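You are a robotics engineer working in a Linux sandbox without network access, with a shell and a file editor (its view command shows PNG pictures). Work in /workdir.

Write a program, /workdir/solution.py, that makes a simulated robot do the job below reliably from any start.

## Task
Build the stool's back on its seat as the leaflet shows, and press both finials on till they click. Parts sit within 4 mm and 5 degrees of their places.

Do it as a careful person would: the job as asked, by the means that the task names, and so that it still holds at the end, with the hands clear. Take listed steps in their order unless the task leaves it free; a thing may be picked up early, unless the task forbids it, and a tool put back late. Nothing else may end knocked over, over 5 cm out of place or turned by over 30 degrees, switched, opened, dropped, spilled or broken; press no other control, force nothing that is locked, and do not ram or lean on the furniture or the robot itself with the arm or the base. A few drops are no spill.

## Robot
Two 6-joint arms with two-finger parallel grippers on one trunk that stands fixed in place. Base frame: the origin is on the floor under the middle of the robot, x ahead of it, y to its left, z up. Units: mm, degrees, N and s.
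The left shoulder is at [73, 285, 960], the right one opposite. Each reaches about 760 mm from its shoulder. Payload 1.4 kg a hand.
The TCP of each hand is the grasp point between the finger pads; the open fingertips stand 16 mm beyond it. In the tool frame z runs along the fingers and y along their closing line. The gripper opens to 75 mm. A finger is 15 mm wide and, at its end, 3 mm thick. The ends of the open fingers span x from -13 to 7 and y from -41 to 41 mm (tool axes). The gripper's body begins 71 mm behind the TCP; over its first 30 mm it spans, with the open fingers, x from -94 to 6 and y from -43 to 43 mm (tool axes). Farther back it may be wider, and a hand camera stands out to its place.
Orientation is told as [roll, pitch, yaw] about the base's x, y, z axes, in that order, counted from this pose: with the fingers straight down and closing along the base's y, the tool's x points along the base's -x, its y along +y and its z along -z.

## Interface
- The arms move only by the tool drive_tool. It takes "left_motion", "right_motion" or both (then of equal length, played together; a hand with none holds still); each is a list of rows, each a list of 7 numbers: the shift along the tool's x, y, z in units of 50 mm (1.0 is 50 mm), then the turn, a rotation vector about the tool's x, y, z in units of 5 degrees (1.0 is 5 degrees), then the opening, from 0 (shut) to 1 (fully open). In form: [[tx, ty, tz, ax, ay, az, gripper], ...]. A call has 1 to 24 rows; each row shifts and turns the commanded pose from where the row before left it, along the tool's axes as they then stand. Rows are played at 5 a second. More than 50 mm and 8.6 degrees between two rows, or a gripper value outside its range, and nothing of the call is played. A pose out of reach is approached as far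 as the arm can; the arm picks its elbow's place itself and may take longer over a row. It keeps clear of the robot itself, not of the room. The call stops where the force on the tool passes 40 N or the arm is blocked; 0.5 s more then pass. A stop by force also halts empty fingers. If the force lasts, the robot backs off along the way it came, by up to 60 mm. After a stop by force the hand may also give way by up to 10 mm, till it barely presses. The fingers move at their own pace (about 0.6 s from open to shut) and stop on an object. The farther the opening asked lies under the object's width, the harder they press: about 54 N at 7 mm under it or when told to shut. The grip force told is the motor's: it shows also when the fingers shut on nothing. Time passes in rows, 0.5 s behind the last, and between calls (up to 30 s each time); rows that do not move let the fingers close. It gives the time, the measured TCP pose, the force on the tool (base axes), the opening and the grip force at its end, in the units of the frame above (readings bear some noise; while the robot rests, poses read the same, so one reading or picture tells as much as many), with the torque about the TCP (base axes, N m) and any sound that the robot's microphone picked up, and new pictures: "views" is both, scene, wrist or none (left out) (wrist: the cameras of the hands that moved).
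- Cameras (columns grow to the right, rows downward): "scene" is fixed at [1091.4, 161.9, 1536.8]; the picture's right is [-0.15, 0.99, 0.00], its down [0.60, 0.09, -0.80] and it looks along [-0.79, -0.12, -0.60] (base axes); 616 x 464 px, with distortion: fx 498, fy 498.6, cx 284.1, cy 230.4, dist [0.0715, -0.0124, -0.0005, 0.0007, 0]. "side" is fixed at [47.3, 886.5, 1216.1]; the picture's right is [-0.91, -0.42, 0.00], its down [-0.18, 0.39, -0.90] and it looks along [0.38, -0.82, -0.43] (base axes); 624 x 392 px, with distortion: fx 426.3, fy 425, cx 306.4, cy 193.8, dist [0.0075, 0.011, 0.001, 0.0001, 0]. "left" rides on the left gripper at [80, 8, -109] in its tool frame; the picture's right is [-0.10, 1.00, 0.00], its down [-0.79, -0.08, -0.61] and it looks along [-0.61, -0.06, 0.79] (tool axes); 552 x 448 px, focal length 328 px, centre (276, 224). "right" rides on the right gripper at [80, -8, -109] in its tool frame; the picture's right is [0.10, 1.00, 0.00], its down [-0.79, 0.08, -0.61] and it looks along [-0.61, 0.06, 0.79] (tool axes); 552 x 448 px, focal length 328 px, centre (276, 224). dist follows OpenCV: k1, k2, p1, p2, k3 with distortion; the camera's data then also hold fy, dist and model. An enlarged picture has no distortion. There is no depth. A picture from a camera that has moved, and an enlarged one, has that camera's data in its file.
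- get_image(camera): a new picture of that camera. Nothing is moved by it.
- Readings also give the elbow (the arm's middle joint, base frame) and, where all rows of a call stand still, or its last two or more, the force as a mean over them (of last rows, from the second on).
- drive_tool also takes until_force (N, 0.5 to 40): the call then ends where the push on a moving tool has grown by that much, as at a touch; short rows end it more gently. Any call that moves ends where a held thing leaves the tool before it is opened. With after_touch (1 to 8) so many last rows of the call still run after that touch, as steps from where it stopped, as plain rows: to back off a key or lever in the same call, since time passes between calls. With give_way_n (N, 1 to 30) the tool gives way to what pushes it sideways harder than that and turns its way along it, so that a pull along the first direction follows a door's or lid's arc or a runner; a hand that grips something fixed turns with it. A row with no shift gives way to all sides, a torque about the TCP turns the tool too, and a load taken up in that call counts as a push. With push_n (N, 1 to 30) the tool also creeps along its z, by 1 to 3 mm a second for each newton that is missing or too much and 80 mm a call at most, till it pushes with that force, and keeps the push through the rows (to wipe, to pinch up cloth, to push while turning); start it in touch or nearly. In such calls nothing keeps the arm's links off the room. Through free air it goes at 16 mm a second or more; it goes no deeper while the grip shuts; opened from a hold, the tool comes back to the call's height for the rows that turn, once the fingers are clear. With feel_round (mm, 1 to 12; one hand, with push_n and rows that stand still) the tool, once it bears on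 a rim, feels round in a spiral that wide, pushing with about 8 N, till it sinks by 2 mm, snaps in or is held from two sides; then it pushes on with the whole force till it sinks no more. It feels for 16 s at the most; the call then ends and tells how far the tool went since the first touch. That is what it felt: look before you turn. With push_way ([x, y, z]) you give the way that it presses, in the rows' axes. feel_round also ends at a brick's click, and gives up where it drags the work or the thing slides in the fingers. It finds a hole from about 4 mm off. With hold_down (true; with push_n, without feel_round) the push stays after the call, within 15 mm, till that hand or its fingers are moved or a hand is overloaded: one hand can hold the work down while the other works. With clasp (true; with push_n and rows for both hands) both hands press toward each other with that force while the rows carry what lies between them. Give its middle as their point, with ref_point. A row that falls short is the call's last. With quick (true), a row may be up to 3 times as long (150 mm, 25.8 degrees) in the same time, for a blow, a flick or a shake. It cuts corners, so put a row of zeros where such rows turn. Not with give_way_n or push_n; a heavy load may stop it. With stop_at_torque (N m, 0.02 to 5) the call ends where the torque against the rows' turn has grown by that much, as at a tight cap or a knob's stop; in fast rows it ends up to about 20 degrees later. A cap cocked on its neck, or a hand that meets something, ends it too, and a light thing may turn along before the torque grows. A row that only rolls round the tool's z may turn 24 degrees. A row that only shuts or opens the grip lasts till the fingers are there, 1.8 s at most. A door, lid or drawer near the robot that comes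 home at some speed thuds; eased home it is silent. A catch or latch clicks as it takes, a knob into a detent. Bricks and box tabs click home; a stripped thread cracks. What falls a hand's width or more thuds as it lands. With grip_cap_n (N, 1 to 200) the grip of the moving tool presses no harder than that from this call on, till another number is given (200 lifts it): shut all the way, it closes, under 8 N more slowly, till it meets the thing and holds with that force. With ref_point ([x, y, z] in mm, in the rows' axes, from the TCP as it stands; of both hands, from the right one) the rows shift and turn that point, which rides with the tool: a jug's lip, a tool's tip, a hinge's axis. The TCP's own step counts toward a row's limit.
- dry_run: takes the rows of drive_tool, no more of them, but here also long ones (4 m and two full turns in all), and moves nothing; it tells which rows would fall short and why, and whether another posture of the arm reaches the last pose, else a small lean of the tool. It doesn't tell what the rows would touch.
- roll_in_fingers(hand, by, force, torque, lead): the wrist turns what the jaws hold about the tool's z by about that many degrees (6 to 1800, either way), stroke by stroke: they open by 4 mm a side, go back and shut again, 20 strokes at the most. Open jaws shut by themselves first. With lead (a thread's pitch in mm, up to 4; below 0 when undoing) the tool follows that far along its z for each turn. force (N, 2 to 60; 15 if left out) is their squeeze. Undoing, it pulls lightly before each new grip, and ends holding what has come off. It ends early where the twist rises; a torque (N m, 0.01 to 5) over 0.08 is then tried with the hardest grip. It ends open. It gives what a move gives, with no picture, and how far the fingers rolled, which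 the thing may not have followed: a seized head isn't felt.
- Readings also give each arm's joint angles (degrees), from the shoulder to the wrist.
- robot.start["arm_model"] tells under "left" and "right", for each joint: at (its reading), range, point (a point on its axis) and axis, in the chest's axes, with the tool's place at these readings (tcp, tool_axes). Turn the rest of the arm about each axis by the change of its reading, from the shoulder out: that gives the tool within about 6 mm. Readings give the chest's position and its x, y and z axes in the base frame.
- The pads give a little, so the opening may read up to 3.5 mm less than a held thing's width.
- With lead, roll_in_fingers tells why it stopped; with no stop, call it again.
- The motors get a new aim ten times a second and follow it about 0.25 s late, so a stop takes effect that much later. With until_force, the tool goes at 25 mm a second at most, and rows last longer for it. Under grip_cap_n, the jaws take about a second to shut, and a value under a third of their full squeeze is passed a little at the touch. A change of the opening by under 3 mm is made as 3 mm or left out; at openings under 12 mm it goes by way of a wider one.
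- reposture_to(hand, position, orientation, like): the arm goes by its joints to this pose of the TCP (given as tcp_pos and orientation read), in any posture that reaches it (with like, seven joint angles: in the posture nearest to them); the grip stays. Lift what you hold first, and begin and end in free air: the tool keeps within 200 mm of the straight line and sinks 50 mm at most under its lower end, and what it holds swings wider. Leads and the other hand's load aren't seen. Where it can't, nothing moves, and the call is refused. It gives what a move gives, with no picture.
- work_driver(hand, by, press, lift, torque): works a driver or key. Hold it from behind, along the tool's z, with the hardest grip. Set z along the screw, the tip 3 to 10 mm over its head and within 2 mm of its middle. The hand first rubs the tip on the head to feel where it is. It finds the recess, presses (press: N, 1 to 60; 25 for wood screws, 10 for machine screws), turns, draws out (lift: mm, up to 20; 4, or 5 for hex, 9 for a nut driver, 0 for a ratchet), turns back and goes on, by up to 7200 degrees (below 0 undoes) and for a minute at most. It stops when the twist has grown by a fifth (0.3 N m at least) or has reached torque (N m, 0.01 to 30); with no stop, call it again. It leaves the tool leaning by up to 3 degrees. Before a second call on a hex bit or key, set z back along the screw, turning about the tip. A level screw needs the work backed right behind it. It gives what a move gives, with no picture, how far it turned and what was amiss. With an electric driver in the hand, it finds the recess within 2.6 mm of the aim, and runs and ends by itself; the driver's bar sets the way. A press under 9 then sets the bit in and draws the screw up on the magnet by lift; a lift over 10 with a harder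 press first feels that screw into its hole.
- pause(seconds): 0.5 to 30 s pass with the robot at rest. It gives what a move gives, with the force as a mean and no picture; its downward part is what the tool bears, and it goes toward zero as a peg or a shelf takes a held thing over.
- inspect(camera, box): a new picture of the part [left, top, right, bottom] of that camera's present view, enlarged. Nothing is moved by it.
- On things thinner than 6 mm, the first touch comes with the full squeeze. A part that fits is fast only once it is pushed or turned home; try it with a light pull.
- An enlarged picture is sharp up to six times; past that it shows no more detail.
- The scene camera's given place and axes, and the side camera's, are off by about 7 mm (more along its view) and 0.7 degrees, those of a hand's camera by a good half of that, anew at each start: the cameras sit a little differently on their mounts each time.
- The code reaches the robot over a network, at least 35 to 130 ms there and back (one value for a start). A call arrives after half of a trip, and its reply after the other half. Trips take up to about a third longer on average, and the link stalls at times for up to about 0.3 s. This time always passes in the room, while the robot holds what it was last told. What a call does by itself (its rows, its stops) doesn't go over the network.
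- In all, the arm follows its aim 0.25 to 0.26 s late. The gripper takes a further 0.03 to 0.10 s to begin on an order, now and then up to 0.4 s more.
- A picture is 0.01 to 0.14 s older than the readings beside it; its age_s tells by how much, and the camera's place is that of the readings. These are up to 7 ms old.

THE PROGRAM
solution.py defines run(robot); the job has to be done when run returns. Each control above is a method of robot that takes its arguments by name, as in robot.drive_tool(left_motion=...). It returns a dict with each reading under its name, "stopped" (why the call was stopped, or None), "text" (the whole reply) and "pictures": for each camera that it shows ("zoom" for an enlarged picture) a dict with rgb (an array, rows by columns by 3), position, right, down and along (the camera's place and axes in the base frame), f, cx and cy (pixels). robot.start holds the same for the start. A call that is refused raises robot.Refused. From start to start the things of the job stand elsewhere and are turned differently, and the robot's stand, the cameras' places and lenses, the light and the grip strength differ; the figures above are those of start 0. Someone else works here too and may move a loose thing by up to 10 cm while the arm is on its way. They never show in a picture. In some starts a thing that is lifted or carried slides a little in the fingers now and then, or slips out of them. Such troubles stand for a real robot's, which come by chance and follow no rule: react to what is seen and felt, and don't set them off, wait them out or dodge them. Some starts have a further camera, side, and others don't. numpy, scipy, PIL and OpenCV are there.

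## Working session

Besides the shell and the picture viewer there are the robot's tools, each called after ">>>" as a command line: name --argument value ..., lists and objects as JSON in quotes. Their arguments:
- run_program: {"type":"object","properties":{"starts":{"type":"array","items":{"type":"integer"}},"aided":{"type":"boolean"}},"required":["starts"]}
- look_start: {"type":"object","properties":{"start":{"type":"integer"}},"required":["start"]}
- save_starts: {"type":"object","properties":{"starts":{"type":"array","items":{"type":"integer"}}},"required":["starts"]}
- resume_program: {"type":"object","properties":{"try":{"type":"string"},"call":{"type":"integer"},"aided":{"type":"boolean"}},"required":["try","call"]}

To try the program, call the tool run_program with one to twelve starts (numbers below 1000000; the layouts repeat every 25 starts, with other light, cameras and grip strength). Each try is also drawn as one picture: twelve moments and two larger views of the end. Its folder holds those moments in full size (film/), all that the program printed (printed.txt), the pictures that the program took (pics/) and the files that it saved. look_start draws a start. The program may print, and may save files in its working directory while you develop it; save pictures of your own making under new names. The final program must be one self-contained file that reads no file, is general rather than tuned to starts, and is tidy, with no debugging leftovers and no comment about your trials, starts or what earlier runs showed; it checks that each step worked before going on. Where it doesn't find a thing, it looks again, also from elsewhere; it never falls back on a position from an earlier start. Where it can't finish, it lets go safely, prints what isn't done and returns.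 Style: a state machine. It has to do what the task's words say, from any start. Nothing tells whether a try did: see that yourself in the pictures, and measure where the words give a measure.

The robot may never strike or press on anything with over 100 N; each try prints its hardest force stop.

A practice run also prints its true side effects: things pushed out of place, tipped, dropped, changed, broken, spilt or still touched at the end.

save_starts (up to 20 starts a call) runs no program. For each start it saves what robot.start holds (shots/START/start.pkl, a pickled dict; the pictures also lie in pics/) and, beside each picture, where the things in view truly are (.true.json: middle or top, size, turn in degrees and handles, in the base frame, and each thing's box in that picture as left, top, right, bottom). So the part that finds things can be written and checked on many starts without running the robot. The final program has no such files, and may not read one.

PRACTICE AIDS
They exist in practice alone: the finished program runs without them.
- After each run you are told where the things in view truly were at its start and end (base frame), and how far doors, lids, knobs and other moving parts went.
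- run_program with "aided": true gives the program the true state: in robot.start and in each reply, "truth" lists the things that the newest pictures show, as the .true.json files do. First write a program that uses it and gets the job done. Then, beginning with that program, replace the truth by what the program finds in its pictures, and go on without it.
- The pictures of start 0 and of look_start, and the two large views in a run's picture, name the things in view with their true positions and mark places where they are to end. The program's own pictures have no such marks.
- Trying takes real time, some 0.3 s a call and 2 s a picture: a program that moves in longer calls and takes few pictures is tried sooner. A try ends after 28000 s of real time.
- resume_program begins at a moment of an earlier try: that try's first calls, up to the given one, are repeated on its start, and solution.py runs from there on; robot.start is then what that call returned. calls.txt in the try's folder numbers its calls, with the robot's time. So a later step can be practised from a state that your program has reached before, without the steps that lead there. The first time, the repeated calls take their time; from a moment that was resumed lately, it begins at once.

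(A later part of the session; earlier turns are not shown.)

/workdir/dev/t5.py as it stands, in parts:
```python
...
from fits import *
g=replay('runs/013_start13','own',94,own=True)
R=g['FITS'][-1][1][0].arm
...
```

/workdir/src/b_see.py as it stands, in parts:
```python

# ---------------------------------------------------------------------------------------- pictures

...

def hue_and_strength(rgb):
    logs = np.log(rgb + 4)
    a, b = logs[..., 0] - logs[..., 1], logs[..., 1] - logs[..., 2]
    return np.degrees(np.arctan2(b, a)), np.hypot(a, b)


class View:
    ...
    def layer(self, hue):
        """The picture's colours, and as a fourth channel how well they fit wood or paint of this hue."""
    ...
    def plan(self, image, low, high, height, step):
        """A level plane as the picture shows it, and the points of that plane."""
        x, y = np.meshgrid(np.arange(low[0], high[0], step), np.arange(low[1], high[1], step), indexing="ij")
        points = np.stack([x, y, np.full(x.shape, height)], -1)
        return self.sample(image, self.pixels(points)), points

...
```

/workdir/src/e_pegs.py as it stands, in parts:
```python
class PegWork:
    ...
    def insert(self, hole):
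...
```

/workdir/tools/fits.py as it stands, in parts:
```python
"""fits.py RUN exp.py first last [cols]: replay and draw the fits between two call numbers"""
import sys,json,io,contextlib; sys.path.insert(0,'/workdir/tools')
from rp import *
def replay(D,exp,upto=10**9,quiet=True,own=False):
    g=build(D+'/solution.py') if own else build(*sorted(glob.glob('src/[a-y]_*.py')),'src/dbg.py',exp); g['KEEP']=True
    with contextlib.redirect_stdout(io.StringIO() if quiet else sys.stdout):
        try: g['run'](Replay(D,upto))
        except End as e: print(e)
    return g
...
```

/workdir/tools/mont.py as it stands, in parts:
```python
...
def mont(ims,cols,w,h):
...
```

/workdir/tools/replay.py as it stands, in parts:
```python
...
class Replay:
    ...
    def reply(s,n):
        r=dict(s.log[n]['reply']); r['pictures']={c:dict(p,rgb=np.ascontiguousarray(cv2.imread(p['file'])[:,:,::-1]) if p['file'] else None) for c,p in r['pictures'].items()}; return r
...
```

View /workdir/tmp/a.png

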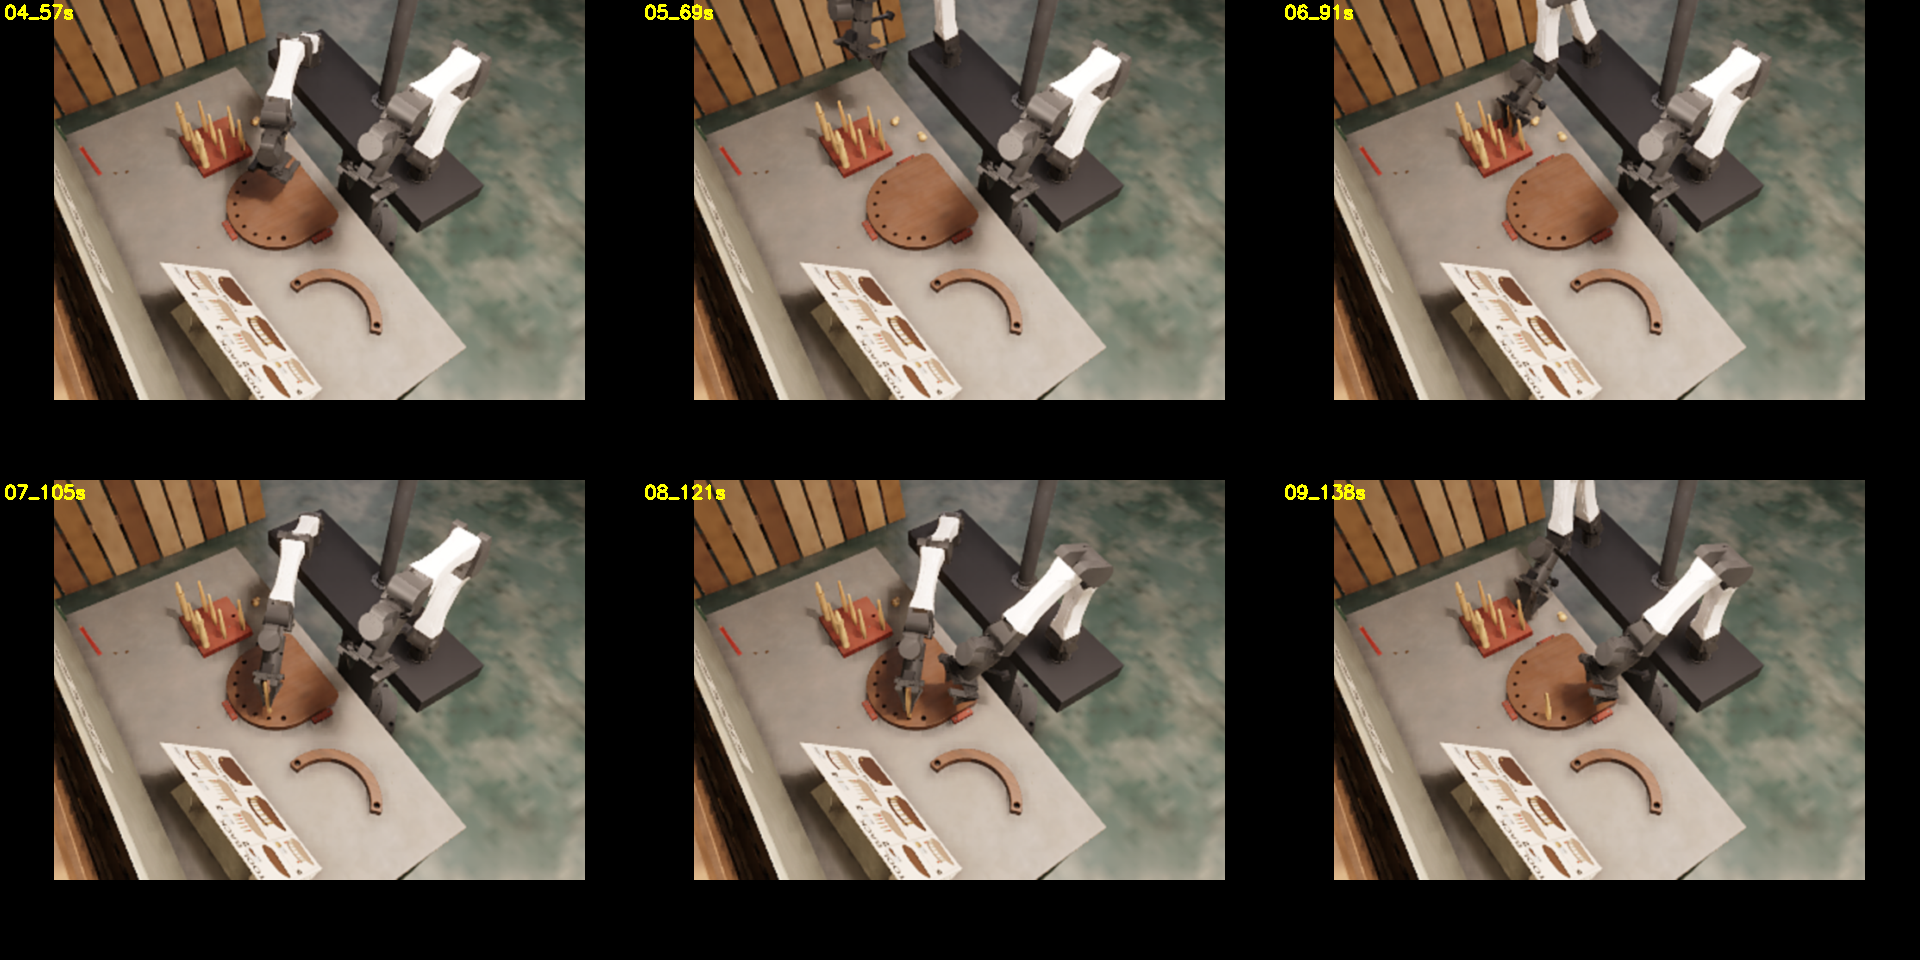

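```bash
cd /workdir; cat > dev/t6.py <<'E'
import sys; sys.path.insert(0,'/workdir/tools')
from fits import *
g=replay('runs/013_start13','own',94,own=True)
ims=[]
for part,views,pose,r,n,cams in g['FITS']:
    if n in (69,77,93):
      for v in views:
        rgb=v.layer(65.0)[...,:3]; h,s=g['hue_and_strength'](rgb)
        hv=cv2.applyColorMap(np.clip((h-20)/70*255,0,255).astype(np.uint8),cv2.COLORMAP_JET)*np.clip((s-.1)/.15,0,1)[...,None]
        ims+=[(v.rgb[::-1,::-1,::-1].copy(),str(n)),(hv.astype(np.uint8)[::-1,::-1].copy(),'hue 20..90'),(cv2.applyColorMap(np.clip(s*255,0,255).astype(np.uint8),cv2.COLORMAP_JET)[::-1,::-1].copy(),'strength 0..1')]
cv2.imwrite('tmp/a.png',mont(ims[:12],3,552,448))
E
rm -f tmp/a.png; python dev/t6.py
```

```text
(no output)
```

View /workdir/tmp/a.png

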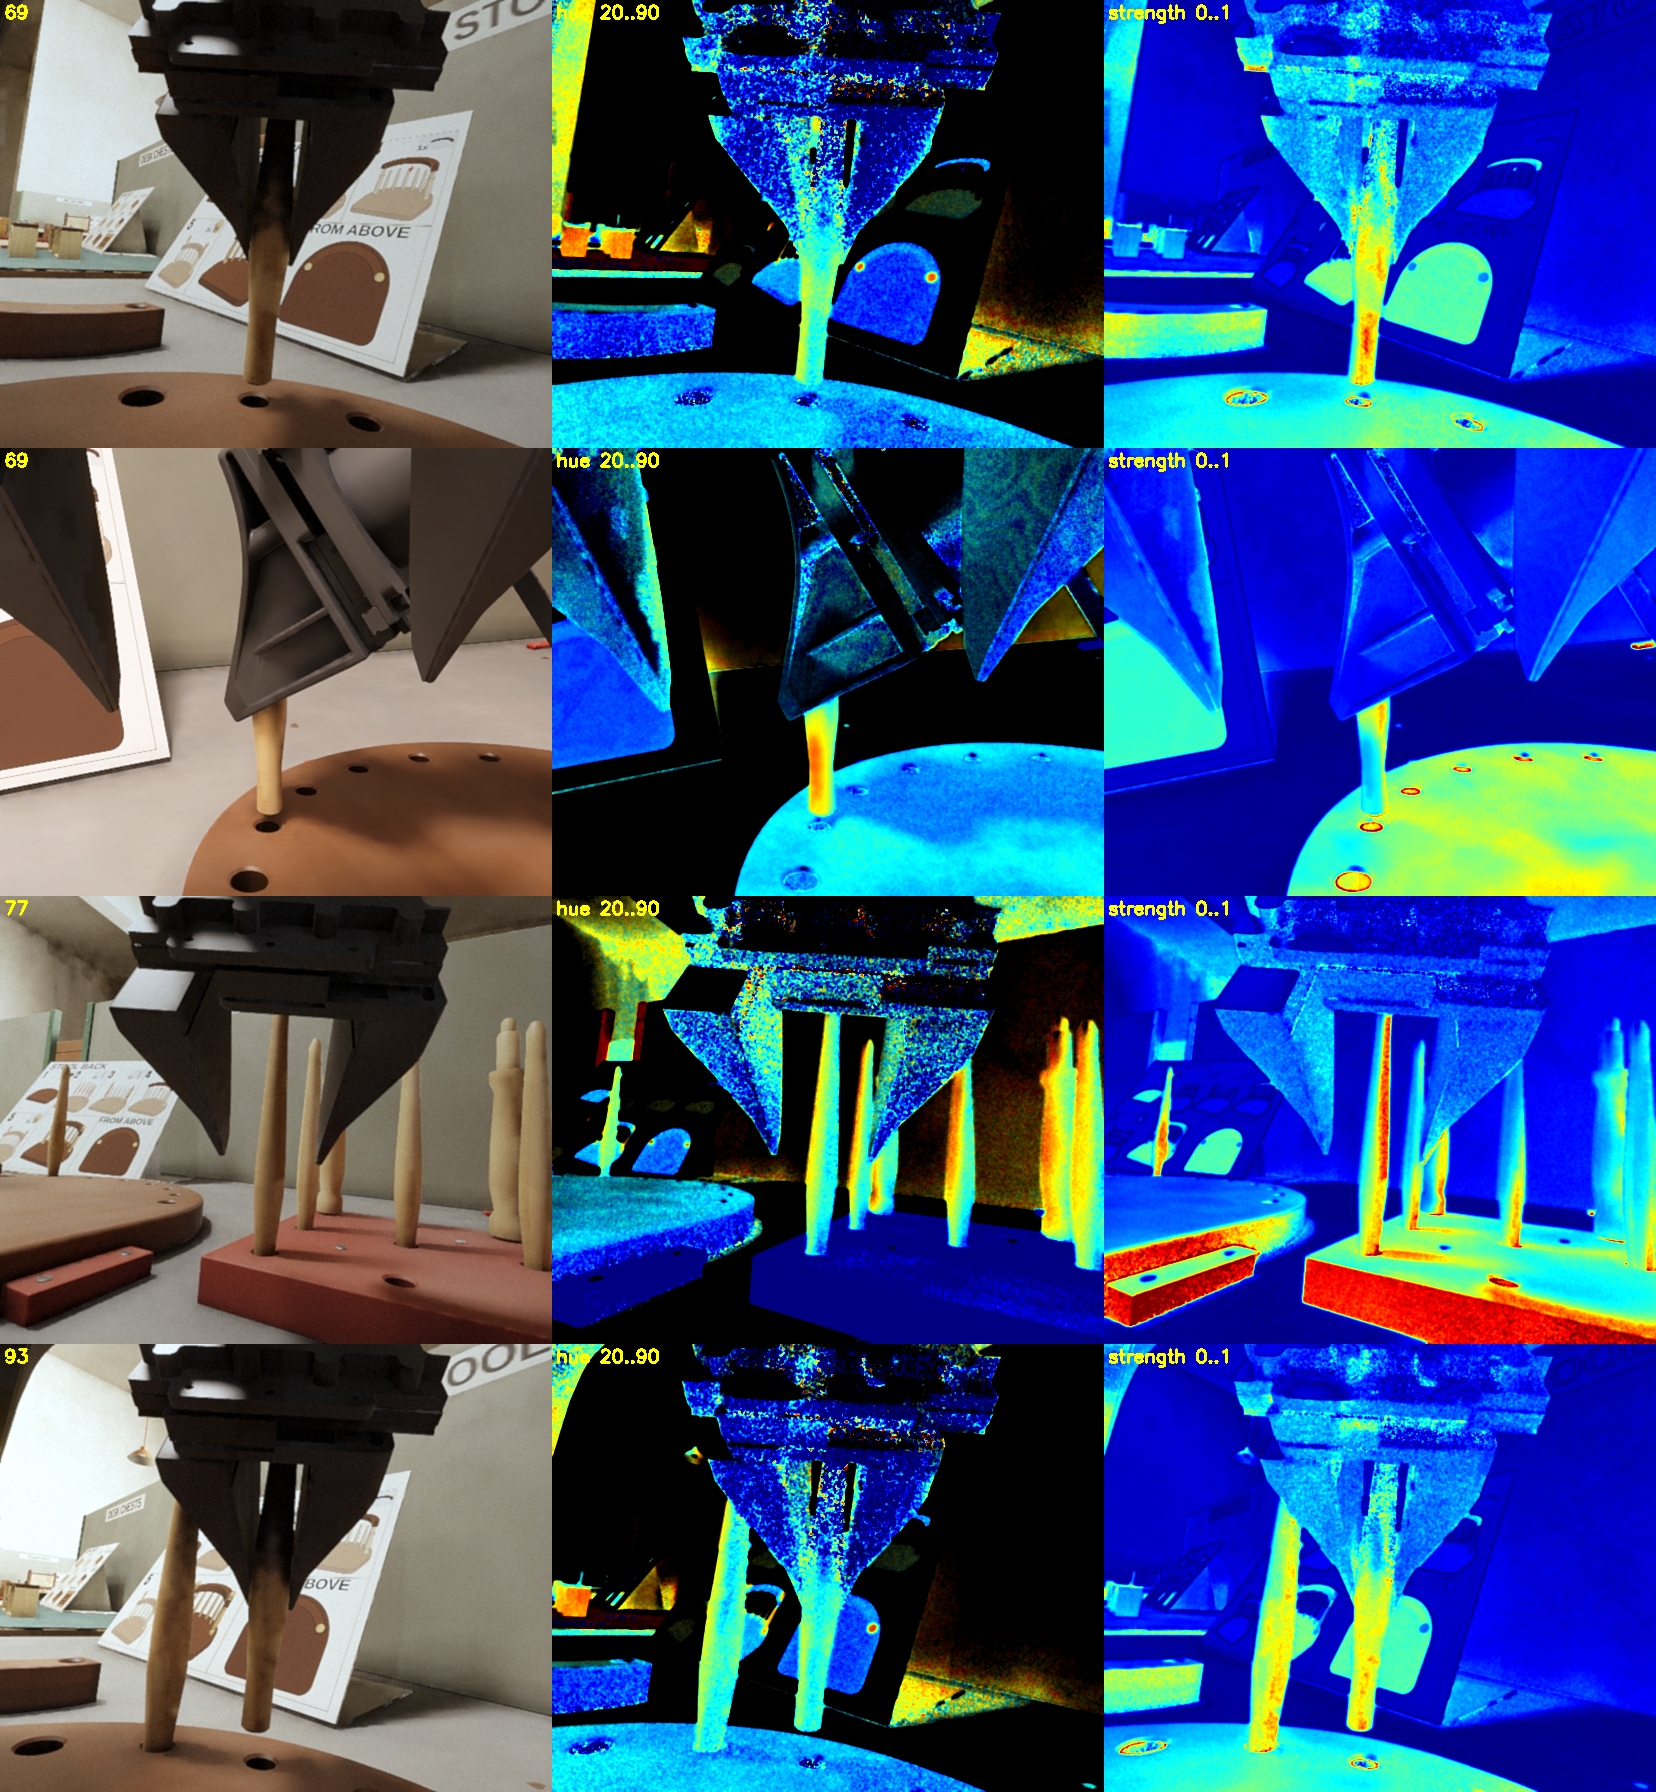

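```bash
cd /workdir; mkdir -p old; cp -r src old/src1; cat > dev/t7.py <<'E'
import sys; sys.path.insert(0,'/workdir/tools')
from fits import *
g=replay('runs/013_start13','own',94,own=True)
L=g['FITS'][-1][1][1].arm; rb=L.robot.r
ims=[]
for n in (9,12,15,18,29,32):
    r=rb.reply(n); c=list(r['pictures'])[0]; A=L if c=='left' else g['FITS'][-1][1][0].arm
    v=g['View'](A,r['pictures'][c]); im,P=v.plan(v.rgb,(-250,-250),(450,650),-28,1.25); im=np.ascontiguousarray(im[::-1,::-1,::-1])
    for x in range(-200,450,100): im[int((450-x)/1.25),::3]=(0,255,0); cv2.putText(im,str(x),(0,int((450-x)/1.25)),0,.5,(0,255,255),1)
    for y in range(-200,650,100): im[::3,int((650-y)/1.25)]=(0,255,0); cv2.putText(im,str(y),(int((650-y)/1.25),550),0,.5,(0,255,255),1)
    ims.append((im,str(n)))
cv2.imwrite('tmp/a.png',mont(ims,3,720,560))
E
rm -f tmp/a.png; python dev/t7.py
```

```text
(no output)
```

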